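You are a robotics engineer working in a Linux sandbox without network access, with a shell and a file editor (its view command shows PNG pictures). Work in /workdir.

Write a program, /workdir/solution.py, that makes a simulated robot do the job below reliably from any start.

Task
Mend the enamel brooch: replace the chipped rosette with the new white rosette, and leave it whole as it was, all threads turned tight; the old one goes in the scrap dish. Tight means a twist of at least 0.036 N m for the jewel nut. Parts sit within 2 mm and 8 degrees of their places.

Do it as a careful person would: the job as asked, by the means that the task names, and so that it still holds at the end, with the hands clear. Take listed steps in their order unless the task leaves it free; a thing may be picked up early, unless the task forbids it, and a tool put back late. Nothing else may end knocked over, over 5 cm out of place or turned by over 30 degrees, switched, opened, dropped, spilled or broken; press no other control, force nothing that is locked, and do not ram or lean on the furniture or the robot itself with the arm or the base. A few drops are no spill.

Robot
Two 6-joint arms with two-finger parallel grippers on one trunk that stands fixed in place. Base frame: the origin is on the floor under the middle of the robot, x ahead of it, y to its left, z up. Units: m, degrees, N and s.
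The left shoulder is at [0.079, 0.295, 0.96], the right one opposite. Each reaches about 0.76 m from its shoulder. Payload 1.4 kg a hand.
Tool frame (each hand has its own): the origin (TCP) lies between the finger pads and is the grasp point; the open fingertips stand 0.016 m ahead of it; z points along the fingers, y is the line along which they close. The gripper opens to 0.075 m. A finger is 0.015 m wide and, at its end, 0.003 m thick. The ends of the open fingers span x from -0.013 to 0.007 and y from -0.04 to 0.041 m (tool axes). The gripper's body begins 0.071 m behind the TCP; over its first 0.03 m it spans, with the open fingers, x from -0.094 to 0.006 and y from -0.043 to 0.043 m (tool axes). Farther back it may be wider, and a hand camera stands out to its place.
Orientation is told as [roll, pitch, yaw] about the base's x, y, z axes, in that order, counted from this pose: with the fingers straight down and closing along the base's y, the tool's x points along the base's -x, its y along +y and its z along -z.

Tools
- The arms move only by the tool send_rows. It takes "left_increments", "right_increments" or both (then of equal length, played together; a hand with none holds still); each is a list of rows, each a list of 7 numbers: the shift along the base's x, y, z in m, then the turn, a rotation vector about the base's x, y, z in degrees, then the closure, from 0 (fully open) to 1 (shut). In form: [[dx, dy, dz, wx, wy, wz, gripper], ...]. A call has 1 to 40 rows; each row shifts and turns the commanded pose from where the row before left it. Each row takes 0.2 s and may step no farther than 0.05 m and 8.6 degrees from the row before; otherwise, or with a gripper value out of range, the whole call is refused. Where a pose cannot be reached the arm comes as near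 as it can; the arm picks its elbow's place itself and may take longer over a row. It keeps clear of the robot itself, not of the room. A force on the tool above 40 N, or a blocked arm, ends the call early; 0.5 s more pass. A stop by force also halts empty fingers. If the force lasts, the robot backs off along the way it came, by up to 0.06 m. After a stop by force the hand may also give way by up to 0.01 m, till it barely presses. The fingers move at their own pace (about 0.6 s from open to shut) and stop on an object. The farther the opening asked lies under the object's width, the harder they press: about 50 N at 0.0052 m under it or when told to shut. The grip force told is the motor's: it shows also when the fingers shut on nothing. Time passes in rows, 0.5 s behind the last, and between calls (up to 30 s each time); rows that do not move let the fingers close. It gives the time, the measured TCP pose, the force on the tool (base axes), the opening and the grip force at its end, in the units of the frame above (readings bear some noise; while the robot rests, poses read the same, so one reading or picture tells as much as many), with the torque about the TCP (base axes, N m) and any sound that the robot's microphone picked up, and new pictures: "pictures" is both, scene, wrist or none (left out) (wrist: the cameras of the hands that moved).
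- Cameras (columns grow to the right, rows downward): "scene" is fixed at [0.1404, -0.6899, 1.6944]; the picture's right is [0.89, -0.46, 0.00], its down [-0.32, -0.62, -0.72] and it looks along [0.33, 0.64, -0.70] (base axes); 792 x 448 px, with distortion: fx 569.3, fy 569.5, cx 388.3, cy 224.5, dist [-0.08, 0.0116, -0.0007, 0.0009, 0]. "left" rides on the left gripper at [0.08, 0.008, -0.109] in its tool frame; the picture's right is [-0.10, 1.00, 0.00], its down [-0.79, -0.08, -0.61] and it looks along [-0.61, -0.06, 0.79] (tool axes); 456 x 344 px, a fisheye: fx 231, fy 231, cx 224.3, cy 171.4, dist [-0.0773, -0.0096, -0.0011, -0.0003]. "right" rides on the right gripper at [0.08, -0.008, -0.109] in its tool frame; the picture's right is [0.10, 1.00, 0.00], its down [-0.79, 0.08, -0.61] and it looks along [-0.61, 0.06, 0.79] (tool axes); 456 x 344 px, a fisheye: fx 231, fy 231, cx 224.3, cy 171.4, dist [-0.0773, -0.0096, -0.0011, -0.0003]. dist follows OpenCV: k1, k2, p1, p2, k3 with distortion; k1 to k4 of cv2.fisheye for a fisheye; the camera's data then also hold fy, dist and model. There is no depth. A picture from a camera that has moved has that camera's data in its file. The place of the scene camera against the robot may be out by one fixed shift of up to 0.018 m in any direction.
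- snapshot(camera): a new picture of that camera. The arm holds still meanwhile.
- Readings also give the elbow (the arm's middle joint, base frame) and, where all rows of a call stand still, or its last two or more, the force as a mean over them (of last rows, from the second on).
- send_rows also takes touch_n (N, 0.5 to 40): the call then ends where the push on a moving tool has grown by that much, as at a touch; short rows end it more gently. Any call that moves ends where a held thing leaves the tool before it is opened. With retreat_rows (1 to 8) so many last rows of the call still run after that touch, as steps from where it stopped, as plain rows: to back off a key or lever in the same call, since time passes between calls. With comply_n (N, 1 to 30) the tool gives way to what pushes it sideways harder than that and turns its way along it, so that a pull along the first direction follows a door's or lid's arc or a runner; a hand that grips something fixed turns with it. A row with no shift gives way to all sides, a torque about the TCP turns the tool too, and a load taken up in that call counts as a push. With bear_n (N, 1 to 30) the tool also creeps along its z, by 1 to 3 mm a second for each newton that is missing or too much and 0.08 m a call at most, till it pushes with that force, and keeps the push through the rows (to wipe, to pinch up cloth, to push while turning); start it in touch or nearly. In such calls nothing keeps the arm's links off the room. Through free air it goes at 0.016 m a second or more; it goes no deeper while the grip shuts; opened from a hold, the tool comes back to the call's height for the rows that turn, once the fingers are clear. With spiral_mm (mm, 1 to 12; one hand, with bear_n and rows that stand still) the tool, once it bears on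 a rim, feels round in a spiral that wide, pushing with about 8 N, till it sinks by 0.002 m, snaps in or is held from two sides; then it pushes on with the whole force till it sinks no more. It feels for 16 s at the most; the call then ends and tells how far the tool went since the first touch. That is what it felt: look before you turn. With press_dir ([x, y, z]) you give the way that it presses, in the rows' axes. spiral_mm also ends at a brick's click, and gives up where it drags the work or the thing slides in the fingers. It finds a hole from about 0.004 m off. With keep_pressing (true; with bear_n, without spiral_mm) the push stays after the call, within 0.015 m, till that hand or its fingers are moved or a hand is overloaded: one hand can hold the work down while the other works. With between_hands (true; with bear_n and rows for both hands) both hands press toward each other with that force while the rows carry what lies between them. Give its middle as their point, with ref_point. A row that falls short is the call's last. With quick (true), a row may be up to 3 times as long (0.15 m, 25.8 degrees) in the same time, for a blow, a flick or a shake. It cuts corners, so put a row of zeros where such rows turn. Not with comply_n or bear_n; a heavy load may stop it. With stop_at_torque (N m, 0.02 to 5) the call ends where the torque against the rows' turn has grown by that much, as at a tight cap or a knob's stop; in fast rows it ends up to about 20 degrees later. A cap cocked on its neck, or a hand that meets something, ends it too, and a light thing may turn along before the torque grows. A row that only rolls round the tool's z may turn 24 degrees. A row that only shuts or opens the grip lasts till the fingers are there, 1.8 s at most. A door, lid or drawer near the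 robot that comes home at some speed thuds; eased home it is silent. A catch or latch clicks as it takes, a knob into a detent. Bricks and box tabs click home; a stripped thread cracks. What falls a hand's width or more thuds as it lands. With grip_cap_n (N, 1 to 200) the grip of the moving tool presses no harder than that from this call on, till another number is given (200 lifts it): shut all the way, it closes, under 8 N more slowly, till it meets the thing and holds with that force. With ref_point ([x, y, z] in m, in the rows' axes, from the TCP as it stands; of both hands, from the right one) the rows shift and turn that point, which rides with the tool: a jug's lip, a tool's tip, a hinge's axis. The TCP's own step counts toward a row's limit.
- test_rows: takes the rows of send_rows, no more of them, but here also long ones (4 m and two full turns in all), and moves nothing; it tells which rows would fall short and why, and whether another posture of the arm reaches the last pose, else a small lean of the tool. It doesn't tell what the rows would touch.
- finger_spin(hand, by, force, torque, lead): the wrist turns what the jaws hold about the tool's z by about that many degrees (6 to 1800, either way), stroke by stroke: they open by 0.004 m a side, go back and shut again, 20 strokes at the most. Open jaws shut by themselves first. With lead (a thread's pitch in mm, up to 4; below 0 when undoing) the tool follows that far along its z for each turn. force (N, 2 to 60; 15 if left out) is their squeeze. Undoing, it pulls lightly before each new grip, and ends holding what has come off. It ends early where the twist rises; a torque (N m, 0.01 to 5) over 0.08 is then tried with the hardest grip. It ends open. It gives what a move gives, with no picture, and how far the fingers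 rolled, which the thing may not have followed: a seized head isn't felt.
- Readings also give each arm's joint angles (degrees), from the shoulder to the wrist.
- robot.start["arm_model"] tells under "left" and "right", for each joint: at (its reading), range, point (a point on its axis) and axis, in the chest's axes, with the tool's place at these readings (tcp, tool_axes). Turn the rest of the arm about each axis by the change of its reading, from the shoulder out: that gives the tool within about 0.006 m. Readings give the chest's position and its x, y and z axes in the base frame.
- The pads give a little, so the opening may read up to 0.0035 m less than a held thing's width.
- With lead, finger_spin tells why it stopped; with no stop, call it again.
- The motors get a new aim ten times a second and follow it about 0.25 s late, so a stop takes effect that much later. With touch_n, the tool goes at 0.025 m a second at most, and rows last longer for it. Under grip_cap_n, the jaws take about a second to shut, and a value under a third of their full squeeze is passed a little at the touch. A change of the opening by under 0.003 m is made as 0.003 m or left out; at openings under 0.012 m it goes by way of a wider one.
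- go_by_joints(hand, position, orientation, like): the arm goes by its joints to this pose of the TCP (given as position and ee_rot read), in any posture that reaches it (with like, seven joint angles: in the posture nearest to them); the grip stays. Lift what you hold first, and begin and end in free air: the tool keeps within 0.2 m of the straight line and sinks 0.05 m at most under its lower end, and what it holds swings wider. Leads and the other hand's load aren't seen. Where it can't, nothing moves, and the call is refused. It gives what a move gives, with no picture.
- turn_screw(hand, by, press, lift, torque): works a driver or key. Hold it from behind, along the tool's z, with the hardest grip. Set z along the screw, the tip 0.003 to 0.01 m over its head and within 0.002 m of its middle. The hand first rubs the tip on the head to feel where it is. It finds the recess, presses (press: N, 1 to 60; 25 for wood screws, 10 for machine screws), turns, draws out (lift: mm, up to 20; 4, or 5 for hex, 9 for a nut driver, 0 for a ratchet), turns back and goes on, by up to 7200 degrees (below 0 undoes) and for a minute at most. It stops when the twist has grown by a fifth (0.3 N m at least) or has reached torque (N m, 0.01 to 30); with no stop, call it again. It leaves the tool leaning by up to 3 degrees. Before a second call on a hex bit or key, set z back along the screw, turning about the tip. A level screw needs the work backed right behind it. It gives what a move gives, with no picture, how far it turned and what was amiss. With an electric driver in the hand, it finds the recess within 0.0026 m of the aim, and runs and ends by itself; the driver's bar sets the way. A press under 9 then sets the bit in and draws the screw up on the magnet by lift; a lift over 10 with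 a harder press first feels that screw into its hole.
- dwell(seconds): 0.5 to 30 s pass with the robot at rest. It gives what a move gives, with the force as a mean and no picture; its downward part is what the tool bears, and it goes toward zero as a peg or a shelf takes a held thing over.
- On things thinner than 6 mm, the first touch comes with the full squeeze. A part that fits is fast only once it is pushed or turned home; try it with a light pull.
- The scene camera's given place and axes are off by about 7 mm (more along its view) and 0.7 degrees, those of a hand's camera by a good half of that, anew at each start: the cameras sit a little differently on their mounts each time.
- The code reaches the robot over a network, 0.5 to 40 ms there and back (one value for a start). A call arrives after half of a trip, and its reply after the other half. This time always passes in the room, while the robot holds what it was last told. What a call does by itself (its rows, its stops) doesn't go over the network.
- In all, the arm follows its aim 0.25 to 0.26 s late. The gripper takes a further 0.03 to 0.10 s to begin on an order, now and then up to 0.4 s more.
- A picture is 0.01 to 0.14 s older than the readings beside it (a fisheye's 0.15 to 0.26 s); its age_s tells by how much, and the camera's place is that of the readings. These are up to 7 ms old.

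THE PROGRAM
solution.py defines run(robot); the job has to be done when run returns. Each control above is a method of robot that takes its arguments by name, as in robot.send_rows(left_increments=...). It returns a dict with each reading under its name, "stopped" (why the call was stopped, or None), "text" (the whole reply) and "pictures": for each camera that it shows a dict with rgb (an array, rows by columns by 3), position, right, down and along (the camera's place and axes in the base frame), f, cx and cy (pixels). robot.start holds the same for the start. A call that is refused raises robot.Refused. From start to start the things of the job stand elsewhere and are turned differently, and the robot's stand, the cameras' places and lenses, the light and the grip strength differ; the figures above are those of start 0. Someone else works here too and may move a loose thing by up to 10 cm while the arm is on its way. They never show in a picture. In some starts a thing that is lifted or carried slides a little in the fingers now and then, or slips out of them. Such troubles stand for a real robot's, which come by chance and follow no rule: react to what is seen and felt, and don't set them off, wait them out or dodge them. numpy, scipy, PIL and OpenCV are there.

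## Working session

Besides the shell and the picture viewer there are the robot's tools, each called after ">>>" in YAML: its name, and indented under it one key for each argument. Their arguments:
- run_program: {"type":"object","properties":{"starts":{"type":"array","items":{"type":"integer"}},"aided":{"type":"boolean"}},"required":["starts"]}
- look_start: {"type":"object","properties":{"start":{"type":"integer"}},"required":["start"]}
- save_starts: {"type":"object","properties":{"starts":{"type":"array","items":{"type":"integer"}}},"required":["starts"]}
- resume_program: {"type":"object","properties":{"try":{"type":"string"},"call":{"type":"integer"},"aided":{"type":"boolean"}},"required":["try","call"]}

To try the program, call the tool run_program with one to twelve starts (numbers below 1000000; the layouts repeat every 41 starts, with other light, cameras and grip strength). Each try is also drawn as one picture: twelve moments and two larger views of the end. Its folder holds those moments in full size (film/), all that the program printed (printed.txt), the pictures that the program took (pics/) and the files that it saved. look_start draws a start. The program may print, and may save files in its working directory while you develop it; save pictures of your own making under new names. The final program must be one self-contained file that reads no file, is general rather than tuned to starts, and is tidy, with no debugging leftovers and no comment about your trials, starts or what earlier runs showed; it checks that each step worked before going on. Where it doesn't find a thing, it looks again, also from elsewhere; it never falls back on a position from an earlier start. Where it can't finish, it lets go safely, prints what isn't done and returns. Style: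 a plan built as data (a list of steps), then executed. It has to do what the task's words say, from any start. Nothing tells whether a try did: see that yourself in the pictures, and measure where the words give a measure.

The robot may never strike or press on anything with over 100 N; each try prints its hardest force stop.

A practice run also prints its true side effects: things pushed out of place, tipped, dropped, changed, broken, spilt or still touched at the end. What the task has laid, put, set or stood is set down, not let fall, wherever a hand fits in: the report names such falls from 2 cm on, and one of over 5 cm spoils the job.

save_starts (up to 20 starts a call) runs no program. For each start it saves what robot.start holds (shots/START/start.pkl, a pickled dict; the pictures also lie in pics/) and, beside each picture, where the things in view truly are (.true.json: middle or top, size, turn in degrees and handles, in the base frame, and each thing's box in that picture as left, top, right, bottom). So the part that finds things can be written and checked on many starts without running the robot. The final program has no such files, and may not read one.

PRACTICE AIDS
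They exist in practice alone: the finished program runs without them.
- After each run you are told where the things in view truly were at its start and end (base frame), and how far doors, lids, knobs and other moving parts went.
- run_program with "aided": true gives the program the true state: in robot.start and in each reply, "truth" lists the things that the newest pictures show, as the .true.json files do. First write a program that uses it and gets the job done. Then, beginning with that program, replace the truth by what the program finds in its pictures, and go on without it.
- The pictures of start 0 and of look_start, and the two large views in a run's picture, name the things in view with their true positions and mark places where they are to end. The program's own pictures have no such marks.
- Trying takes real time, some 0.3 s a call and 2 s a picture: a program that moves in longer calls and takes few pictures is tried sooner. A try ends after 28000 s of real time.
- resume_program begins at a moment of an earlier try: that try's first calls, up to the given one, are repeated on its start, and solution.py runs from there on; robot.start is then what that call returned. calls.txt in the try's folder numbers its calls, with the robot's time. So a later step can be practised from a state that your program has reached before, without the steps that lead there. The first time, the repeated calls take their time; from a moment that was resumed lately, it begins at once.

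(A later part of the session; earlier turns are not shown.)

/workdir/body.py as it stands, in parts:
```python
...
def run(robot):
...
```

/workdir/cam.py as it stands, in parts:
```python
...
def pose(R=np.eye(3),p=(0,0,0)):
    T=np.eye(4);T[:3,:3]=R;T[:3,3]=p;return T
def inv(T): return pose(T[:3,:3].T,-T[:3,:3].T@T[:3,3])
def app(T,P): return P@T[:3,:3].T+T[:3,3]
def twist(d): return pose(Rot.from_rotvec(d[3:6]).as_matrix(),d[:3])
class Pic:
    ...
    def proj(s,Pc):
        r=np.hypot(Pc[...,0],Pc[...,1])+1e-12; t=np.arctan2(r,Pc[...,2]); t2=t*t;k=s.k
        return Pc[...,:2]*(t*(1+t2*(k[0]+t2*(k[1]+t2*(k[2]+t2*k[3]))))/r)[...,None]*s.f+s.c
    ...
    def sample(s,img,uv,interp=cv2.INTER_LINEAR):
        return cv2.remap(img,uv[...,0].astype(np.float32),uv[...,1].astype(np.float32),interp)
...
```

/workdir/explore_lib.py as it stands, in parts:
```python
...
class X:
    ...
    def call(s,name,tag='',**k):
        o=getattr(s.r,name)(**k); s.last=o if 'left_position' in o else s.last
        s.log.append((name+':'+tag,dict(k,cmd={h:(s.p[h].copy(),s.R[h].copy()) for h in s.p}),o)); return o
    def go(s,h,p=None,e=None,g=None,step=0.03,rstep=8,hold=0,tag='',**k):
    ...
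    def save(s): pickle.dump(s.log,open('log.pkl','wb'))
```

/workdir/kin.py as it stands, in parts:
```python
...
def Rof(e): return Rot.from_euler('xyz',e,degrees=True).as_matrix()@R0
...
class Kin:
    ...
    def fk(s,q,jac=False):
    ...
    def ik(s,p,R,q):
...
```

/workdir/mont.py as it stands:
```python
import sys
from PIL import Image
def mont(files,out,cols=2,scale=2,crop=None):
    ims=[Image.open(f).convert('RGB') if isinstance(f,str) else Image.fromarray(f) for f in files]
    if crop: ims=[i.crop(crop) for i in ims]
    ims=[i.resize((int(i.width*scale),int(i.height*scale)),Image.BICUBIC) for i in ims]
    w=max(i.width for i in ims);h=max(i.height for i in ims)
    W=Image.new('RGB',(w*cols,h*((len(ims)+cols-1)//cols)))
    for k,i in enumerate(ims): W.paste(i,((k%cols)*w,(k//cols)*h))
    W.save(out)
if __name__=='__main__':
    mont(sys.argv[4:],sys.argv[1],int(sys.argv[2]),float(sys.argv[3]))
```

View /workdir/my/a.png

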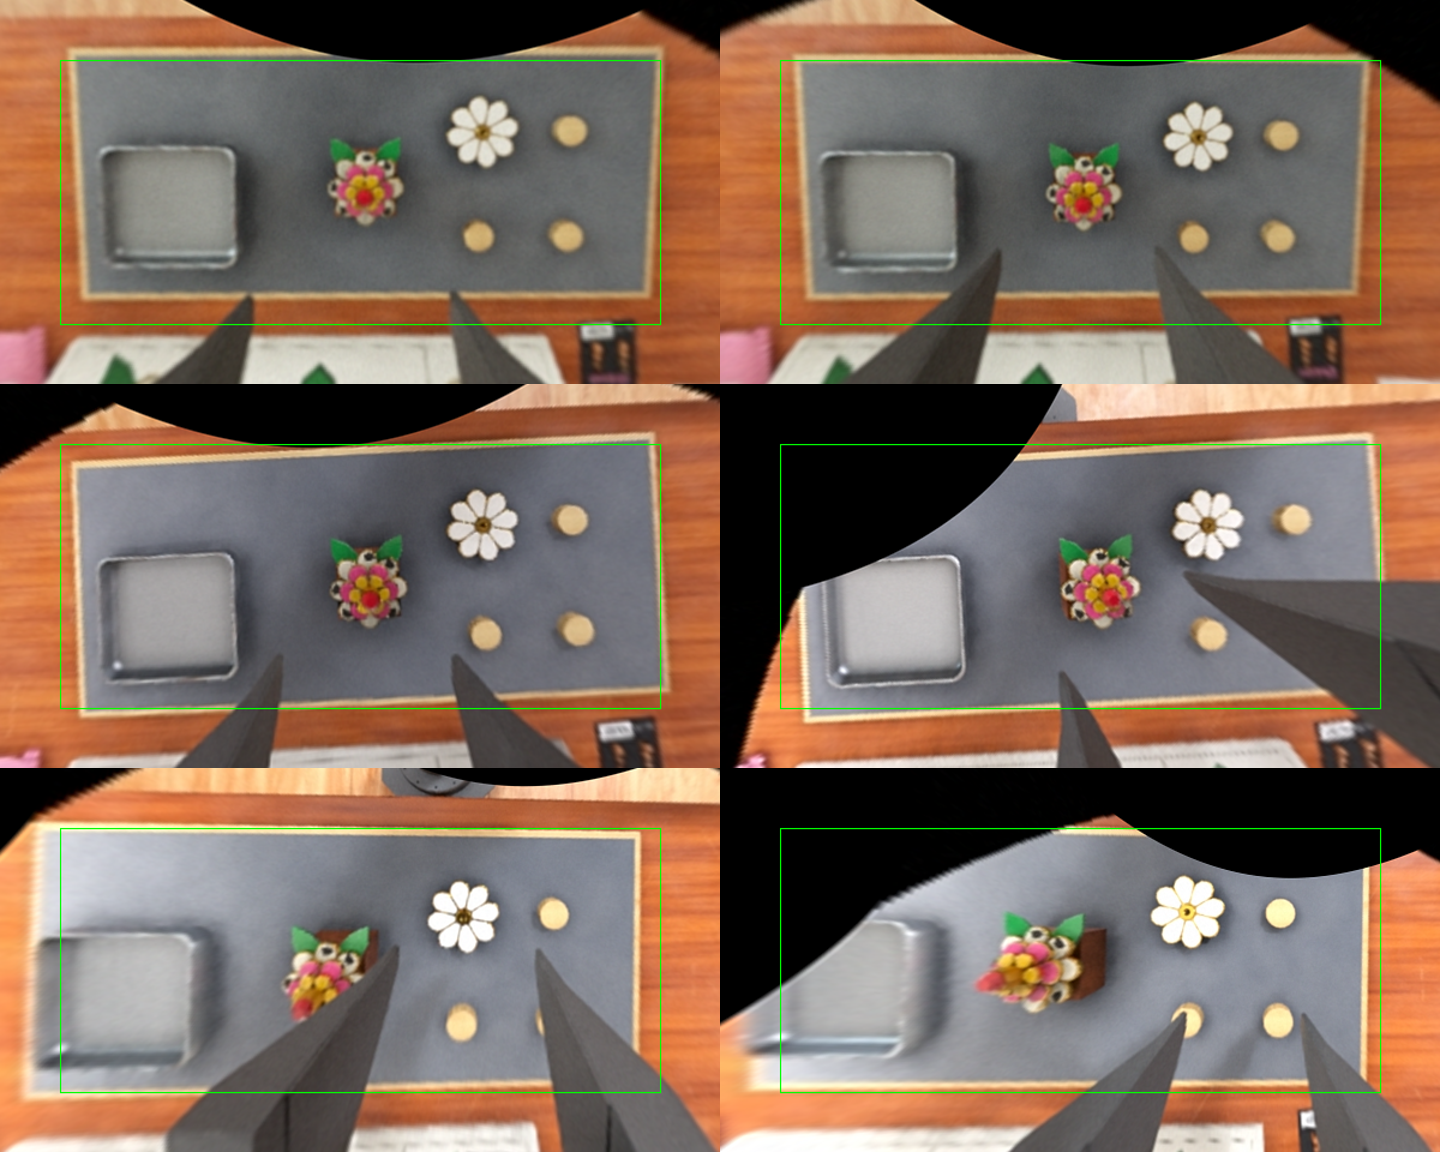

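```bash
cd /workdir; cat > edges.py <<'E'
from cam import *
import pickle
from kin import Rof
def toolpose(o,h): return pose(Rof(o[h+'_ee_rot']),o[h+'_position'])
def finger_pts(w,sg):
    y=w/2
    return np.array([[.006,y,.016],[-.005,y,.016],[.006,y+.004,.016],[.006,y+.028,-.05],[.006,y,-.075],[-.09,y,-.075],[-.09,y+.02,-.075],[.006,y+.028,-.075]])*[1,sg,1]
def hand_mask(p,C,w,margin=7):
    m=np.zeros(p.rgb.shape[:2],np.uint8)
    for sg in(1,-1):
        P=finger_pts(w,sg); P=(P[:,None,None]*np.linspace(0,1,5)[:,None]+P[None,:,None]*np.linspace(1,0,5)[:,None]).reshape(-1,3)
        cv2.fillConvexPoly(m,cv2.convexHull(p.proj(app(inv(C),P)).astype(np.int32)),1)
    m[235:]=1
    Y,X=np.indices(m.shape); m[np.hypot(X-p.c[0],Y-p.c[1])>.97*p.f[0]]=1
    m[[0,-1]]=1;m[:,[0,-1]]=1
    return cv2.dilate(m,np.ones((2*margin+1,)*2,np.uint8))>0
def seek(p,chan,uv,n,reach):
    s=np.arange(-reach-1.5,reach+1.51,.5); t=n[:,::-1]*[1,-1]
    prof=sum(p.sample(chan,(uv+k*t)[:,None]+n[:,None]*s[None,:,None],cv2.INTER_CUBIC) for k in(-1,0,1))/3
    g=prof[:,4:]-prof[:,:-4]; s=s[2:-2]
    k=np.argmax(g[:,1:-1],1)+1; i=np.arange(len(k)); a,b,c=g[i,k-1],g[i,k],g[i,k+1]
    off=s[k]+.25*np.clip((a-c)/np.minimum(a-2*b+c,-1e-6),-2,2)
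    return off,np.where((b>=a)&(b>=c),b,0)
G0=dict(x0=-.105,x1=.105,y0=-.245,y1=.245,px0=-.04,px1=.05,py0=.095,py1=.17,pr=.012,ph=.008,bx=.02,by=.026,bh=.024,bcx=0,bcy=0)
def board_model(G,cam,sel=None):
    P=[];N=[];K=[]
    def line(a,b,n,k,cnt):
        t=(np.arange(cnt)+.5)[:,None]/cnt; P.append(np.array(a)*(1-t)+np.array(b)*t); N.append(np.tile(n,(cnt,1))); K.append(np.full(cnt,k))
    x0,x1,y0,y1=G['x0'],G['x1'],G['y0'],G['y1']
    line((x0,y0,0),(x0,y1,0),(-1,0,0),0,90);line((x1,y0,0),(x1,y1,0),(1,0,0),1,90)
    line((x0,y0,0),(x1,y0,0),(0,-1,0),2,36);line((x0,y1,0),(x1,y1,0),(0,1,0),3,36)
    for k,c in enumerate(((G['px0'],G['py1']),(G['px1'],G['py0']),(G['px1'],G['py1']))):
        a0=np.arctan2(c[1]-cam[1],c[0]-cam[0])
        for da,z,kk in ((np.linspace(-1.4,1.4,14),G['ph'],4),(np.pi+np.linspace(-1.3,1.3,12),0,5)):
            u=np.stack([np.cos(a0+da),np.sin(a0+da),0*da],1); P.append(np.r_[c,z]+G['pr']*u);N.append(-u);K.append(np.full(len(da),kk))
    return np.vstack(P).astype(float),np.vstack(N).astype(float),np.concatenate(K)
def normals(p,Ti,P,N,t=None):
    if t is None: t=np.cross([0,0,1.],N)
    uv=p.proj(app(Ti,P)); d=p.proj(app(Ti,P+1e-4*t))-uv; n=d[:,::-1]*[1,-1]; n/=np.linalg.norm(n,axis=1)[:,None]
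    n*=np.sign(((p.proj(app(Ti,P+1e-4*N))-uv)*n).sum(1))[:,None]
    return uv,n
def visible(mask,uv):
    ij=np.clip(np.round(uv).astype(int),0,np.array(mask.shape[::-1])-1); return ~mask[ij[:,1],ij[:,0]]
def jac(p,T,P,n):
    Pc=app(inv(T),P); uv=p.proj(Pc)
    g=np.stack([((p.proj(Pc+1e-6*e)-uv)*n).sum(1)/1e-6 for e in np.eye(3)],1)@T[:3,:3].T
    return -np.hstack([g,np.cross(P,g)])
def fit_board(p,T,G,mask,chan,reaches=(20,14,9,6,4,3,2,2)):
    for reach in reaches:
        P,N,K=board_model(G,T[:3,3]); uv,n=normals(p,inv(T),P,N)
        ok=visible(mask,uv)&((K<4)|(reach<10))
        P,K,uv,n=P[ok],K[ok],uv[ok],n[ok]
        off,st=seek(p,chan,uv,n,reach); good=st>.25*np.median(st)
        A=jac(p,T,P,n); d=np.zeros(6)
        for it in range(8):
            r=off-A@d; sc=max(.25,1.5*np.median(np.abs(r[good]))); w=good/(1+(r/sc)**2)**2
            d=np.linalg.solve(A.T@(A*w[:,None])+np.diag([1e3]*3+[1e2]*3),A.T@(w*off))
        T=twist(d)@T
    return T,dict(idx=np.flatnonzero(ok),K=K,uv=uv+n*off[:,None],n=n,r=r,w=w,good=good,cam=T[:3,3].copy())
def views(run,b):
    L=pickle.load(open(f'runs/{run}/log.pkl','rb')); out=[]; last=None
    for i,(n,k,o) in enumerate(L):
        if 'left_position' in o: last=o
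        if i==0: continue
        for h,d in o.get('pictures',{}).items():
            if h=='scene':continue
            p=Pic(d); p.tool=toolpose(last,h); p.w=last[h+'_gripper_width']; p.h=h; p.i=i; p.run=run; p.o=last
            p.C=inv(p.tool)@p.read; p.T0=pose(p=(-b[0],-b[1],-.759))@p.read; out.append(p)
    return out
E
cat > t2.py <<'E'
from edges import *
from scipy.optimize import least_squares
from mont import mont
import sys
np.set_printoptions(precision=2,suppress=True,linewidth=200)
V=views('005_start2',(.408,.03)); V=V[:3]+V[-3:]
V+=[p for p in views('006_start3',(.358,.03)) if p.read[2,2]<-.5]
lin=sys.argv[1]=='lin'
G=dict(G0)
for p in V:
    I=(p.rgb/255)**2.2*255 if lin else p.rgb
    p.chan=I[...,0]-(.55 if not lin else .8)*I[...,2]; p.mask=hand_mask(p,p.C,p.w)
    ch=cv2.GaussianBlur(np.clip((p.rgb[...,0]-p.rgb[...,2])/(p.rgb[...,0]+p.rgb[...,2]+10),0,.2),(0,0),1)
    p.T,_=fit_board(p,p.T0,G,p.mask,ch,(24,16,10,7,5))
keys=['x0','x1','y0','y1','px1','py1','pr','ph']
for rep in range(3):
    for p in V: p.T,p.m=fit_board(p,p.T,G,p.mask,p.chan,(4,3,2,2))
    def res(x):
        g=dict(G); g.update(zip(keys,x[:len(keys)])); out=[]
        # gauge: the mat is centred on the post and the first peg stands at the new rosette's place
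        bias=x[len(keys):len(keys)+2]
        for j,p in enumerate(V):
            T=twist(x[len(keys)+2+6*j:][:6])@p.T; P=board_model(g,p.m['cam'])[0][p.m['idx']]
            out.append((((p.m['uv']-p.proj(app(inv(T),P)))*p.m['n']).sum(1)-bias[int(p.run[2]=='6')])*p.m['good'])
        return np.r_[np.concatenate(out),1e5*(g['y0']+g['y1'])*0,1e6*(g['x0']+g['x1']),1e6*(g['y0']+g['y1'])]
    s=least_squares(res,np.r_[[G[k] for k in keys],0,0,np.zeros(6*len(V))],loss='cauchy',f_scale=.25,x_scale='jac',max_nfev=15)
    G.update(zip(keys,s.x)); print({k:round(float(G[k])*1e3,2) for k in keys},'bias',s.x[len(keys):][:2],'mad',np.median(np.abs(s.fun)))
    for j,p in enumerate(V): p.T=twist(s.x[len(keys)+2+6*j:][:6])@p.T
ims=[]
for p in V:
    m=p.m; E=p.T@inv(p.T0); tool=p.T@inv(p.C); t0=p.T0@inv(p.C)
    print(p.run[:3],p.h[0],p.i,len(m['r']),'%.2f'%np.mean(np.abs(m['r'])<.5),np.array([np.median(m['r'][m['K']==k]) if (m['K']==k).any() else 9 for k in range(6)]),'dp',(tool[:3,3]-t0[:3,3])*1e3,'rot',Rot.from_matrix(E[:3,:3]).as_rotvec(degrees=True),np.array(p.o[p.h+'_joint angles'])[[0,1,3,4,6]].round())
    im=cv2.resize(p.rgb.astype(np.uint8),None,fx=2,fy=2,interpolation=cv2.INTER_CUBIC); im[cv2.resize(p.mask.astype(np.uint8),None,fx=2,fy=2)>0]//=2
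    for u,w in zip(m['uv'],m['w']): cv2.circle(im,tuple(int(round(v)) for v in u*2+.5),1,(0,255,0) if w>.2 else (255,0,0),-1)
    ims.append(im)
mont([ims[i] for i in (2,4,7,13)],'my/a.png',2,.9)
pickle.dump((G,[(p.run,p.i,p.h,p.T) for p in V]),open('my/ba.pkl','wb'))
E
python3 t2.py lin | head -3; python3 t2.py srgb
```

```text
{'x0': -105.0, 'x1': 105.0, 'y0': -245.0, 'y1': 245.0, 'px1': 51.32, 'py1': 171.77, 'pr': 11.32, 'ph': 5.49} bias [-0.3 -0.5] mad 0.10391576068148177
{'x0': -104.5, 'x1': 104.5, 'y0': -244.9, 'y1': 244.9, 'px1': 50.49, 'py1': 170.88, 'pr': 11.2, 'ph': 6.88} bias [-0.2  -0.41] mad 0.08520734296497409
{'x0': -104.97, 'x1': 104.97, 'y0': -245.01, 'y1': 245.01, 'px1': 50.66, 'py1': 170.59, 'pr': 11.29, 'ph': 6.0} bias [-0.75 -0.84] mad 0.09098791391649752
{'x0': -104.97, 'x1': 104.97, 'y0': -245.01, 'y1': 245.01, 'px1': 50.77, 'py1': 171.01, 'pr': 11.89, 'ph': 7.19} bias [-0.18 -0.15] mad 0.10142668710676278
{'x0': -104.78, 'x1': 104.78, 'y0': -245.07, 'y1': 245.07, 'px1': 50.39, 'py1': 170.55, 'pr': 10.99, 'ph': 6.9} bias [-0.91 -1.01] mad 0.11549168792725584
005 l 2 259 0.76 [-0.06 -0.05  0.6  -0.04 -0.37  0.61] dp [-0.2  -6.46  7.72] rot [ 0.29 -3.67 -0.03] [34. 50. 44. 85. 34.]
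005 l 3 269 0.77 [-0.02 -0.96  0.01  0.03  0.03  0.32] dp [-5.01 -0.4   9.33] rot [ 1.19 -1.96 -0.06] [34. 49. 55. 76. 34.]
005 l 4 246 0.77 [-0.05 -0.05  0.57 -0.08 -0.43  0.13] dp [ 0.1  -4.66 13.4 ] rot [ 0.59 -2.93 -0.02] [34. 49. 58. 72. 34.]
005 l 44 159 0.96 [-0.01 -0.01  0.7   9.   -0.05 -0.18] dp [-4.08 -4.74  7.68] rot [ 0.38 -2.39  4.04] [ 39.  52.  53.  74. -18.]
005 l 45 194 0.86 [-0.01 -0.01  1.29  0.03 -0.36  0.11] dp [-0.53 -4.38  5.57] rot [ 0.83 -2.57 -3.91] [32. 45. 69. 68. 74.]
005 l 46 223 0.81 [-0.02  0.01  1.51  0.04 -0.19 -0.2 ] dp [-2.05 -5.39  6.64] rot [ 1.27 -2.46  1.26] [22. 36. 91. 54. 23.]
006 r 2 270 0.79 [-0.02 -0.81  0.02  0.05  0.07  0.12] dp [ 0.3  -1.75  3.36] rot [-0.79  0.47 -2.84] [44. 49. 54. 76. 43.]
006 r 3 191 0.92 [-0.01 -0.01  1.13 -0.02 -0.13  0.24] dp [-1.27 -5.35  3.82] rot [-0.65  0.92 -3.47] [47. 54. 52. 74.  8.]
006 r 4 174 0.95 [-0.01 -0.01  9.   -0.04 -0.24 -0.07] dp [ 3.32 -2.6  -1.01] rot [ 0.38  0.03 -2.38] [52. 73. 19. 86. 12.]
006 r 5 186 0.75 [-0.03 -0.    0.64 -0.05 -0.04  2.37] dp [ 4.66  0.99 11.5 ] rot [-0.38  4.88 -2.89] [22. 30. 98. 54. 22.]
006 r 6 253 0.92 [-0.24 -0.01  0.02  0.02 -0.06  0.3 ] dp [ 5.36 -4.58  1.63] rot [ 0.59 -0.68 -3.77] [38. 57. 34. 85. 23.]
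006 r 7 330 0.22 [ 0.25 -0.57 -1.42  1.62  1.49  0.7 ] dp [ 166514.31 -547997.22   16755.49] rot [  49.41    1.43 -162.07] [ 44.  37.  85.  59. -42.]
006 r 8 140 0.86 [-0.01  0.02  0.26  9.   -0.19 -0.08] dp [ 0.23 -0.91  3.98] rot [-0.63  0.64 -2.08] [34. 32. 93. 56. 77.]
006 l 13 288 0.75 [-0.01 -0.03  2.38  0.   -0.67  0.01] dp [1.63 6.07 5.1 ] rot [2.19 0.52 1.53] [32. 31. 85. 64. 32.]
006 l 15 283 0.76 [-0.03 -0.    1.78  0.01 -0.52 -0.12] dp [2.66 5.72 3.95] rot [1.99 0.14 1.47] [36. 35. 79. 66. 35.]
006 l 17 275 0.79 [-0.02 -0.    1.66 -0.01 -0.55 -0.03] dp [0.56 5.12 2.78] rot [2.48 0.92 1.71] [33. 34. 83. 65. 33.]
006 l 19 184 0.84 [-0.   -0.01  1.74  0.05 -0.19 -0.55] dp [1.98 6.85 5.61] rot [2.05 0.36 2.24] [ 38.  34.  82.  65. -20.]
006 l 22 226 0.87 [-0.02 -0.23  0.02  0.04 -0.09 -0.25] dp [0.31 5.85 3.66] rot [2.3  0.6  1.03] [ 30.  24. 107.  50.  29.]
006 l 23 163 0.90 [-0.01  0.    9.   -0.01 -0.34 -0.16] dp [1.1  6.82 6.07] rot [1.98 0.64 2.37] [ 35.  28. 108.  43.  -8.]
006 l 24 154 0.77 [ 9.    0.    0.13 -0.03 -0.64 -0.03] dp [1.23 3.25 5.13] rot [2.01 1.05 1.39] [19. 34. 99. 46. 18.]
006 l 25 175 0.71 [-0.   -0.01  9.   -0.01 -0.91  0.01] dp [0.46 3.33 3.31] rot [2.09 1.44 1.2 ] [ 15.  28. 104.  48.  74.]
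006 l 26 89 1.00 [-0.   -0.    9.    9.   -0.1  -0.15] dp [2.95 7.4  5.27] rot [2.13 0.42 2.32] [ 46.  40.  80.  60. -42.]
006 l 27 181 0.75 [-0.1  -0.01 -0.14  9.   -1.22  0.97] dp [ 2.44  5.79 -0.55] rot [2.66 1.32 2.21] [ 43.  27. 103.  32.  11.]Traceback (most recent call last):
  File "/workdir/t2.py", line 17, in <module>
    for p in V: p.T,p.m=fit_board(p,p.T,G,p.mask,p.chan,(4,3,2,2))
                        ~~~~~~~~~^^^^^^^^^^^^^^^^^^^^^^^^^^^^^^^^^
  File "/workdir/edges.py", line 53, in fit_board
    off,st=seek(p,chan,uv,n,reach); good=st>.25*np.median(st)
           ~~~~^^^^^^^^^^^^^^^^^^^
  File "/workdir/edges.py", line 19, in seek
    prof=sum(p.sample(chan,(uv+k*t)[:,None]+n[:,None]*s[None,:,None],cv2.INTER_CUBIC) for k in(-1,0,1))/3
         ~~~^^^^^^^^^^^^^^^^^^^^^^^^^^^^^^^^^^^^^^^^^^^^^^^^^^^^^^^^^^^^^^^^^^^^^^^^^^^^^^^^^^^^^^^^^^^
  File "/workdir/edges.py", line 19, in <genexpr>
    prof=sum(p.sample(chan,(uv+k*t)[:,None]+n[:,None]*s[None,:,None],cv2.INTER_CUBIC) for k in(-1,0,1))/3
             ~~~~~~~~^^^^^^^^^^^^^^^^^^^^^^^^^^^^^^^^^^^^^^^^^^^^^^^^^^^^^^^^^^^^^^^^
  File "/workdir/cam.py", line 21, in sample
    return cv2.remap(img,uv[...,0].astype(np.float32),uv[...,1].astype(np.float32),interp)
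           ~~~~~~~~~^^^^^^^^^^^^^^^^^^^^^^^^^^^^^^^^^^^^^^^^^^^^^^^^^^^^^^^^^^^^^^^^^^^^^^
cv2.error: OpenCV(4.12.0) /io/opencv/modules/imgproc/src/imgwarp.cpp:1703: error: (-215:Assertion failed) !_map1.empty() in function 'remap'
```

```bash
cd /workdir; cat >> edges.py <<'E'

def warmth(p):
    I=cv2.GaussianBlur(p.rgb,(0,0),.8); return (I[...,0]-I[...,2])/(I[...,0]+I[...,2]+10)
def coarse(p,T,mask):
    wm=cv2.GaussianBlur(np.clip(warmth(p),0,.28),(0,0),.7); g=(wm<.14).astype(np.uint8)
    e=(g>0)&(cv2.erode(g,np.ones((3,3),np.uint8))==0)&~mask
    v,u=np.nonzero(e); uv=np.stack([u,v],1).astype(float)
    n=np.stack([cv2.Sobel(wm,cv2.CV_32F,1,0)[e],cv2.Sobel(wm,cv2.CV_32F,0,1)[e]],1); n/=np.linalg.norm(n,axis=1)[:,None]+1e-9
    r0,r1=p.ray(uv),p.ray(uv+n)
    D=np.array([[-1,0],[1,0],[0,-1],[0,1.]]); H=np.array([.105,.105,.245,.245])
    pegs=np.array([[-.04,.17],[.05,.095],[.05,.17]])
    def hit(T,r,z=0):
        d=r@T[:3,:3].T; return T[:2,3]+d[:,:2]*((T[2,3]-z)/np.maximum(-d[:,2],1e-3))[:,None]
    T0=T
    for tol in (.04,.03,.02,.012,.008,.005,.003,.002):
        a=hit(T,r0); m=hit(T,r1)-a; gain=np.linalg.norm(m,axis=1); m/=gain[:,None]+1e-12
        k=np.argmax(m@D.T,1); r=(a*D[k]).sum(1)-H[k]
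        ok=((m*D[k]).sum(1)>.9)&(np.abs(r)<2*tol)&(np.abs(a[:,0])<.105+2*tol)&(np.abs(a[:,1])<.245+2*tol)&(gain<.008)
        P=np.c_[a-r[:,None]*D[k],0*r]; N=np.c_[D[k],0*r]
        j=np.argmin(np.linalg.norm(a[:,None]-pegs,axis=2),1); ap=hit(T,r0,.004)-pegs[j]; d=np.linalg.norm(ap,axis=1)
        if tol<.015:
            pk=(np.abs(d-.0125)<2*tol)&((-ap/d[:,None]*m).sum(1)>.7)&~ok
            P[pk]=np.c_[pegs[j]+.0125*ap/d[:,None],0*d+.004][pk]; N[pk]=np.c_[-ap/d[:,None],0*d][pk]; r[pk]=(d-.0125)[pk]; ok|=pk
        P,N=P[ok],N[ok]; q,nn=normals(p,inv(T),P,N); off=((uv[ok]-q)*nn).sum(1); A=jac(p,T,P,nn)
        w=1/(1+(r[ok]/tol)**2)**2
        X=T@inv(T0); x=np.r_[X[:3,3],Rot.from_matrix(X[:3,:3]).as_rotvec()]
        c=T0[:3,3]; B=np.eye(6); B[:3,3:]=-np.cross(np.eye(3),c); Pr=B.T@np.diag([1/.02**2]*3+[1/.08**2]*3)@B*(tol/.001)**2
        T=twist(np.linalg.solve(A.T@(A*w[:,None])+Pr,A.T@(w*off)-Pr@x))@T
    return T
E
python3 - <<'E'
s=open('/workdir/t2.py').read()
s=s.replace("p.T,_=fit_board(p,p.T0,G,p.mask,ch,(24,16,10,7,5))","p.T=coarse(p,p.T0,p.mask)")
s=s.replace("[p for p in views('006_start3',(.358,.03)) if p.read[2,2]<-.5]","[p for p in views('006_start3',(.358,.03)) if p.read[2,2]<-.5 and p.i not in(13,15,17,19)]")
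open('/workdir/t2.py','w').write(s)
s=open('/workdir/edges.py').read()
s=s.replace("line((x0,y0,0),(x1,y0,0),(0,-1,0),2,36)","line((x0,y0,0),(-.04,y0,0),(0,-1,0),2,12)")
open('/workdir/edges.py','w').write(s)
E
python3 t2.py lin | head -3; python3 t2.py srgb
```

```text
{'x0': -104.84, 'x1': 104.84, 'y0': -245.04, 'y1': 245.04, 'px1': 50.31, 'py1': 170.64, 'pr': 11.27, 'ph': 7.36} bias [-0.17 -0.27] mad 0.06525234767458167
{'x0': -104.73, 'x1': 104.73, 'y0': -245.05, 'y1': 245.05, 'px1': 50.28, 'py1': 170.77, 'pr': 11.29, 'ph': 7.57} bias [-0.11 -0.2 ] mad 0.06629731683747048
{'x0': -104.7, 'x1': 104.7, 'y0': -245.05, 'y1': 245.05, 'px1': 50.28, 'py1': 170.79, 'pr': 11.31, 'ph': 7.6} bias [-0.1  -0.18] mad 0.06483918799937381
{'x0': -105.0, 'x1': 105.0, 'y0': -245.0, 'y1': 245.0, 'px1': 50.3, 'py1': 170.77, 'pr': 11.94, 'ph': 8.03} bias [-0.03 -0.03] mad 0.07825006405630053
{'x0': -104.96, 'x1': 104.96, 'y0': -245.02, 'y1': 245.02, 'px1': 50.67, 'py1': 170.74, 'pr': 11.6, 'ph': 7.09} bias [-0.38 -0.38] mad 0.07107383459011501
{'x0': -104.96, 'x1': 104.96, 'y0': -245.02, 'y1': 245.02, 'px1': 50.77, 'py1': 170.99, 'pr': 11.9, 'ph': 7.83} bias [-0.05 -0.02] mad 0.081122609911206
005 l 2 235 0.81 [-0.01 -0.03  0.08 -0.04 -0.42  0.4 ] dp [-4.26 -5.77 10.93] rot [ 0.06 -4.51 -0.16] [34. 50. 44. 85. 34.]
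005 l 3 241 0.79 [-0.01 -0.03  0.12  0.01 -0.78  0.52] dp [-7.68 -2.31 11.87] rot [ 1.35 -2.49 -0.09] [34. 49. 55. 76. 34.]
005 l 4 222 0.81 [-0.04 -0.03  0.08  0.02 -0.82  0.07] dp [-2.37 -4.56 15.88] rot [ 0.44 -3.52 -0.14] [34. 49. 58. 72. 34.]
005 l 44 159 0.92 [-0.01 -0.01  0.01  9.   -0.04 -0.62] dp [-7.8  -4.79  9.59] rot [ 0.16 -3.53  3.96] [ 39.  52.  53.  74. -18.]
005 l 45 183 0.84 [-0.01 -0.    9.    0.02 -0.68  0.04] dp [-1.49 -6.64  8.42] rot [ 0.97 -2.65 -3.83] [32. 45. 69. 68. 74.]
005 l 46 203 0.85 [-0.    0.    9.    0.02 -0.63 -0.39] dp [-3.14 -5.37  9.17] rot [ 1.08 -2.47  1.2 ] [22. 36. 91. 54. 23.]
006 r 2 249 0.87 [-0.    0.01  1.57 -0.03 -0.36  0.02] dp [-0.65 -5.48  7.14] rot [-0.52  0.64 -2.84] [44. 49. 54. 76. 43.]
006 r 3 185 0.91 [ 0.01 -0.    9.   -0.04 -0.35  0.16] dp [-1.2  -9.1   7.52] rot [-0.48  1.21 -3.37] [47. 54. 52. 74.  8.]
006 r 4 175 0.83 [-0.01 -0.    9.    0.03 -0.58 -0.23] dp [ 2.71 -4.34  1.82] rot [ 0.5   0.05 -2.3 ] [52. 73. 19. 86. 12.]
006 r 5 172 0.80 [-0.02  0.    0.22 -0.09  0.    2.19] dp [-9.94 -4.07  4.34] rot [ 0.15 -2.13 -2.71] [22. 30. 98. 54. 22.]
006 r 6 235 0.89 [ 0.01 -0.    9.   -0.03 -0.26  0.41] dp [ 6.04 -9.43  4.05] rot [ 1.16 -0.6  -3.54] [38. 57. 34. 85. 23.]
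006 r 7 63 1.00 [-0.02  0.    9.    9.    9.    9.  ] dp [ -3.42 -44.21   6.25] rot [-0.33  1.28 -3.2 ] [ 44.  37.  85.  59. -42.]
006 r 8 134 0.90 [-0.02  0.01  0.38  9.    0.04 -0.55] dp [-2.8  -1.66  5.61] rot [-0.75 -0.4  -2.17] [34. 32. 93. 56. 77.]
006 l 22 203 0.83 [ 0.01  0.    0.89  0.   -0.62 -0.34] dp [-1.08  5.64  6.86] rot [2.13 0.63 0.94] [ 30.  24. 107.  50.  29.]
006 l 23 163 0.77 [ 0.01 -0.    9.    0.01 -0.67 -0.55] dp [0.14 7.3  8.1 ] rot [1.94 0.53 2.21] [ 35.  28. 108.  43.  -8.]
006 l 24 230 0.47 [ 0.03 -0.    0.37  0.01  0.04 -0.73] dp [-65.32  -8.56  46.59] rot [-1.95 -6.49 -2.48] [19. 34. 99. 46. 18.]
006 l 25 175 0.70 [-0.02 -0.01  9.    0.02 -1.46 -0.11] dp [0.32 2.71 5.73] rot [2.09 1.46 1.21] [ 15.  28. 104.  48.  74.]
006 l 26 89 0.87 [-0.01  0.    9.    9.   -0.74 -0.05] dp [3.1  7.35 8.1 ] rot [2.   0.46 2.36] [ 46.  40.  80.  60. -42.]
006 l 27 169 0.63 [ 0.69 -0.01 -0.03  9.   -1.28  0.01] dp [-0.83  5.09  1.64] rot [2.68 0.62 2.31] [ 43.  27. 103.  32.  11.]
```

View /workdir/my/a.png

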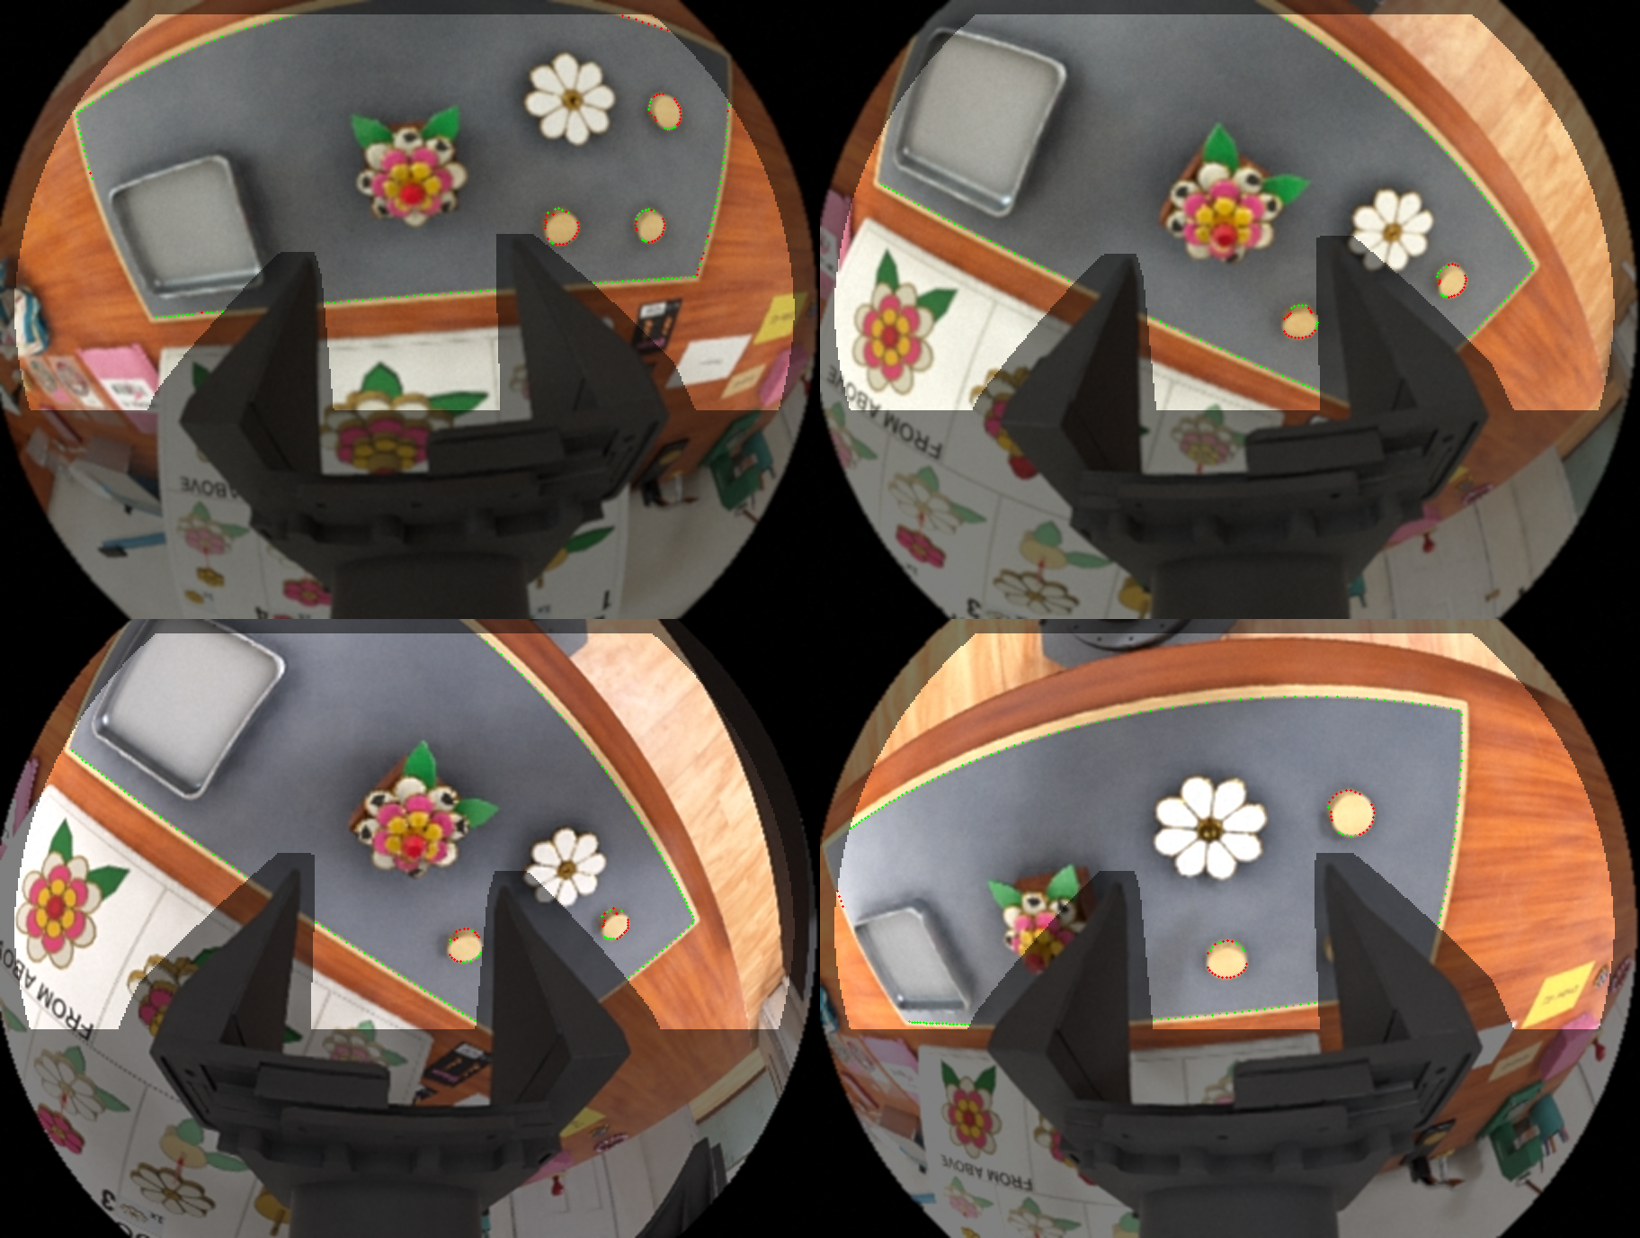

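```bash
cd /workdir; cat > t3.py <<'E'
from edges import *
from mont import mont
import sys
np.set_printoptions(precision=2,suppress=True,linewidth=200)
V=views('005_start2',(.408,.03)); V=V[:3]+V[-3:]
V+=[p for p in views('006_start3',(.358,.03)) if p.read[2,2]<-.5 and p.i not in(13,15,17,19,7,24,5)]
gam=float(sys.argv[1])
G=dict(mx=.104,my=.244,cx=0,cy=0,px0=-.04,px1=.05,py0=.095,py1=.17,pr=.012,ph=.008,bx=.022,by=.025,bh=.024,oz=-.001)
def model(G,cam):
    P=[];N=[];K=[];Tn=[]
    def line(a,b,n,k,cnt):
        t=(np.arange(cnt)+.5)[:,None]/cnt; P.append(np.array(a)*(1-t)+np.array(b)*t); N.append(np.tile(n,(cnt,1))); K.append(np.full(cnt,k)); Tn.append(np.tile(np.subtract(b,a)/np.linalg.norm(np.subtract(b,a)),(cnt,1)))
    for x,y,z,k in((G['mx'],G['my'],0,0),(.11,.25,G['oz'],3)):
        line((-x,-y,z),(-x,y,z),(-1,0,0),k,90);line((x,-y,z),(x,y,z),(1,0,0),k,90)
        line((-x,-y,z),(-.04,-y,z),(0,-1,0),k,12);line((-x,y,z),(x,y,z),(0,1,0),k,36)
    for k,c in enumerate(((G['px0'],G['py1']),(G['px1'],G['py0']),(G['px1'],G['py1']))):
        a0=np.arctan2(.13-cam[1]+(k!=1)*.04-(k==1)*.035,(.05 if k else -.04)-cam[0])
        for da,z,kk in ((np.linspace(-1.4,1.4,14),G['ph'],1),(np.pi+np.linspace(-1.3,1.3,12),0,2)):
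            u=np.stack([np.cos(a0+da),np.sin(a0+da),0*da],1); P.append(np.r_[c,z]+G['pr']*u);N.append(-u);K.append(np.full(len(da),kk));Tn.append(np.cross([0,0,1],u))
    x,y=G['bx'],G['by']
    for s in(1,-1):
        line((-x,s*y,0),(x,s*y,0),(0,-s,0),4 if s*cam[1]>.09 else -1,12)
        line((s*x,-y,0),(s*x,y,0),(-s,0,0),4 if s*cam[0]>.11 else -1,12)
    return np.vstack(P).astype(float),np.vstack(N).astype(float),np.concatenate(K),np.vstack(Tn)
for p in V:
    I=(p.rgb/255)**gam*255
    p.ch=[I[...,0]-.55*I[...,2],I[...,0]-I[...,2],I[...,0]-I[...,2],-I[...,1],I[...,0]-I[...,2]]; p.mask=hand_mask(p,p.C,p.w)
    p.T=coarse(p,p.T0,p.mask)
keys=sys.argv[2].split(',')
bias=np.zeros(5)
for rep,sc in enumerate((1,1,.7,.5,.3,.3,.25,.25)):
    AA=[];rr=[];ww=[];KK=[]
    nk=len(keys);nb=5
    for j,p in enumerate(V):
        cam=p.T[:3,3]; P,N,K,t=model(G,cam); uv,n=normals(p,inv(p.T),P,N,t)
        ok=visible(p.mask,uv)&(K>=0)&~((K==3)&((P[:,:2]-cam[:2])*N[:,:2]).sum(1).__lt__(0.0))
        off=np.zeros(len(P));st=off.copy()
        for k in range(5):
            m=ok&(K==k)
            if m.any(): off[m],st[m]=seek(p,p.ch[k],uv[m],n[m],3 if rep<3 else 2)
        ok&=st>6
        A=np.zeros((len(P),nk+nb+6*len(V))); A[:,nk+nb+6*j:][:,:6]=jac(p,p.T,P,n)
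        for i,k in enumerate(keys):
            g=dict(G);g[k]+=1e-6; A[:,i]=((p.proj(app(inv(p.T),model(g,cam)[0]))-uv)*n).sum(1)/1e-6
        A[np.arange(len(P)),nk+K]=1
        AA.append(A[ok]);rr.append(off[ok]);KK.append(K[ok]); p.m=dict(uv=(uv+n*off[:,None])[ok],r=off[ok]-bias[K[ok]],K=K[ok])
    A=np.vstack(AA);r=np.concatenate(rr);K=np.concatenate(KK);x=np.zeros(A.shape[1]);x[nk:nk+nb]=bias
    for it in range(10):
        w=1/(1+((r-A@x)/sc)**2); H=A.T@(A*w[:,None])+np.diag([1e2]*nk+[float(sys.argv[3])]*nb+[1e2]*6*len(V)); x=np.linalg.solve(H,A.T@(w*r))
    for i,k in enumerate(keys): G[k]+=x[i]
    bias=x[nk:nk+nb]
    for j,p in enumerate(V): p.T=twist(x[nk+nb+6*j:][:6])@p.T
print({k:round(float(G[k])*1e3,2) for k in keys},'bias',bias,'mad',np.array([np.median(np.abs(r-A@x)[K==k]) for k in range(5)]))
print('sd',np.sqrt(np.diag(np.linalg.inv(H)))[:nk]*.15e3)
if len(sys.argv)>4:
  for p in V:
    m=p.m; E=p.T@inv(p.T0); tool=p.T@inv(p.C); t0=p.T0@inv(p.C)
    print(p.run[:3],p.h[0],p.i,len(m['r']),'%.2f'%np.mean(np.abs(m['r'])<.5),np.array([np.median(m['r'][m['K']==k]) if (m['K']==k).any() else 9 for k in range(5)]),'dp',(tool[:3,3]-t0[:3,3])*1e3,'rot',Rot.from_matrix(E[:3,:3]).as_rotvec(degrees=True),np.array(p.o[p.h+'_joint angles'])[[0,1,3,4,6]].round())
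pickle.dump((G,[(p.run,p.i,p.h,p.T) for p in V]),open('my/ba.pkl','wb'))
E
K=mx,my,px0,px1,py0,py1,pr,ph,bx,by,oz
python3 t3.py 1 $K 1e6; python3 t3.py 1 $K 1;python3 t3.py 2.2 $K 1e6;  python3 t3.py 2.2 $K 1 v
```

```text
{'mx': 103.61, 'my': 243.37, 'px0': -40.09, 'px1': 50.16, 'py0': 95.28, 'py1': 170.32, 'pr': 11.92, 'ph': 7.63, 'bx': 23.99, 'by': 24.08, 'oz': -1.26} bias [-0. -0.  0.  0.  0.] mad [0.1  0.09 0.15 0.1  0.19]
sd [0.01 0.03 0.02 0.03 0.04 0.03 0.02 0.05 0.08 0.07 0.03]
{'mx': 104.18, 'my': 244.15, 'px0': -40.29, 'px1': 49.77, 'py0': 95.07, 'py1': 169.95, 'pr': 12.36, 'ph': 8.05, 'bx': 24.0, 'by': 23.71, 'oz': -1.6} bias [-0.38  0.26  0.6   0.12  0.02] mad [0.08 0.1  0.12 0.09 0.13]
sd [0.03 0.05 0.03 0.03 0.04 0.05 0.03 0.07 0.19 0.19 0.03]
{'mx': 104.17, 'my': 243.75, 'px0': -40.24, 'px1': 49.91, 'py0': 94.98, 'py1': 170.09, 'pr': 11.36, 'ph': 7.94, 'bx': 24.31, 'by': 24.37, 'oz': -1.42} bias [-0.  0.  0.  0.  0.] mad [0.09 0.09 0.32 0.1  0.12]
sd [0.01 0.03 0.03 0.03 0.04 0.04 0.02 0.06 0.08 0.08 0.03]
{'mx': 104.62, 'my': 244.38, 'px0': -40.44, 'px1': 49.39, 'py0': 94.75, 'py1': 169.61, 'pr': 11.99, 'ph': 8.66, 'bx': 24.26, 'by': 23.94, 'oz': -1.67} bias [-0.41  0.5   0.85 -0.01 -0.01] mad [0.09 0.08 0.23 0.1  0.09]
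sd [0.03 0.05 0.03 0.04 0.04 0.05 0.03 0.07 0.19 0.2  0.03]
005 l 2 370 0.96 [-0.02  0.06  0.47  0.02  9.  ] dp [-1.07 -4.97  8.12] rot [ 0.04 -3.88 -0.13] [34. 50. 44. 85. 34.]
005 l 3 375 0.97 [-0.04  0.07  0.5   0.04  9.  ] dp [-5.32 -1.36  9.46] rot [ 1.29 -2.01 -0.09] [34. 49. 55. 76. 34.]
005 l 4 340 0.98 [-0.05  0.06  0.21  0.05  9.  ] dp [-0.7  -4.25 13.71] rot [ 0.48 -3.17 -0.06] [34. 49. 58. 72. 34.]
005 l 44 275 0.99 [ 0.03  0.02  0.18 -0.04  9.  ] dp [-5.99 -4.81  7.35] rot [ 0.28 -3.07  3.98] [ 39.  52.  53.  74. -18.]
005 l 45 305 0.99 [-0.01  0.09  0.15  0.01  9.  ] dp [-1.3  -3.68  5.43] rot [ 0.89 -2.9  -3.86] [32. 45. 69. 68. 74.]
005 l 46 342 1.00 [-0.08  0.04  0.07  0.11  0.15] dp [-1.67 -5.97  7.46] rot [ 1.2  -2.2   1.24] [22. 36. 91. 54. 23.]
006 r 2 394 0.99 [ 0.04  0.01 -0.1  -0.05  9.  ] dp [-0.37 -3.6   4.  ] rot [-0.58  0.43 -2.86] [44. 49. 54. 76. 43.]
006 r 3 313 0.99 [ 0.06  0.02 -0.24 -0.08  9.  ] dp [-2.01 -6.05  4.6 ] rot [-0.52  0.67 -3.39] [47. 54. 52. 74.  8.]
006 r 4 279 1.00 [ 0.07  0.02 -0.07 -0.06  9.  ] dp [ 2.7  -2.64 -0.48] rot [ 0.46 -0.21 -2.33] [52. 73. 19. 86. 12.]
006 r 6 369 0.98 [ 0.16 -0.1  -0.12 -0.19  9.  ] dp [ 4.2  -5.83  3.33] rot [ 0.59 -0.99 -3.8 ] [38. 57. 34. 85. 23.]
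006 r 8 237 1.00 [ 0.06  0.01 -0.13 -0.05  9.  ] dp [-0.66 -0.69  4.47] rot [-0.71  0.31 -2.13] [34. 32. 93. 56. 77.]
006 l 22 281 0.97 [-0.02  0.02  0.06  0.04  0.02] dp [0.23 5.23 4.91] rot [2.23 0.78 0.98] [ 30.  24. 107.  50.  29.]
006 l 23 282 0.99 [-0.07 -0.07  0.    0.06 -0.06] dp [0.91 6.01 6.29] rot [2.2  0.59 2.36] [ 35.  28. 108.  43.  -8.]
006 l 25 265 0.74 [-0.19 -0.59 -0.15  0.11  9.  ] dp [-0.77  2.65  3.85] rot [2.05 0.97 1.17] [ 15.  28. 104.  48.  74.]
006 l 26 153 1.00 [ 0.13  0.05 -0.02 -0.11  9.  ] dp [0.08 7.04 6.06] rot [ 2.1  -0.7   2.37] [ 46.  40.  80.  60. -42.]
006 l 27 282 0.72 [-0.55 -0.13 -0.31  0.1   9.  ] dp [-2.87  6.93  1.05] rot [2.18 0.5  1.43] [ 43.  27. 103.  32.  11.]
```

```bash
cd /workdir; cat > body.py <<'E'
def run(robot):
    x=X(robot); h='left'
    T={t['name']:t for t in robot.start['truth']}
    b=np.array(T['chipped rosette']['centre'])
    K=Kin(robot.start,h)
    def goq(qs,tag,**k):
        rows=[]
        for q in qs:
            p,R=K.fk(q); rows.append([float(v) for v in (*(p-x.p[h]),*Rot.from_matrix(R@x.R[h].T).as_rotvec(degrees=True),x.g[h])]); x.p[h]=p;x.R[h]=R
        o=x.call('send_rows',tag,**{h+'_increments':rows},**k); x.log[-1][1]['q']=np.array(qs); return o
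    try:
        x.go('right',[0.25,-0.30,0.99])
        o=x.go('left',b+[0,0.03,0.085],[0,0,5],hold=3)
        q0=K.ik(x.p[h],x.R[h],np.array(o[h+'_joint angles'])[J])
        for j,amp in enumerate((1.2,2.4,2.4,2.4,2.4,3.0)):
            seq=list(range(1,9))+list(range(7,-9,-1))+list(range(-7,1))
            for i,s in enumerate(seq):
                q=q0.copy(); q[j]+=amp*s/8
                goq([q,q],'ramp%d'%j,**({'pictures':'wrist'} if i%4==3 else {}))
        for rep in range(6):
            q=q0+np.random.uniform(-1,1,6)*[2,1,2,2,2,3]
            goq([q,q],'away')
            A=np.array([1,2.5,2.5,2.5,2.,2.5])
            n=(10,20,38)[rep%3]
            goq([q0]+[q0+A*(1-i/n)*(-1)**i*[1,1,1,1,1,1] for i in range(n)]+[q0],'dither%d'%n)
            goq([q0],'after',pictures='wrist')
    finally: x.save()
E
cat kin.py explore_lib.py body.py > solution.py
```

```text
(no output)
```

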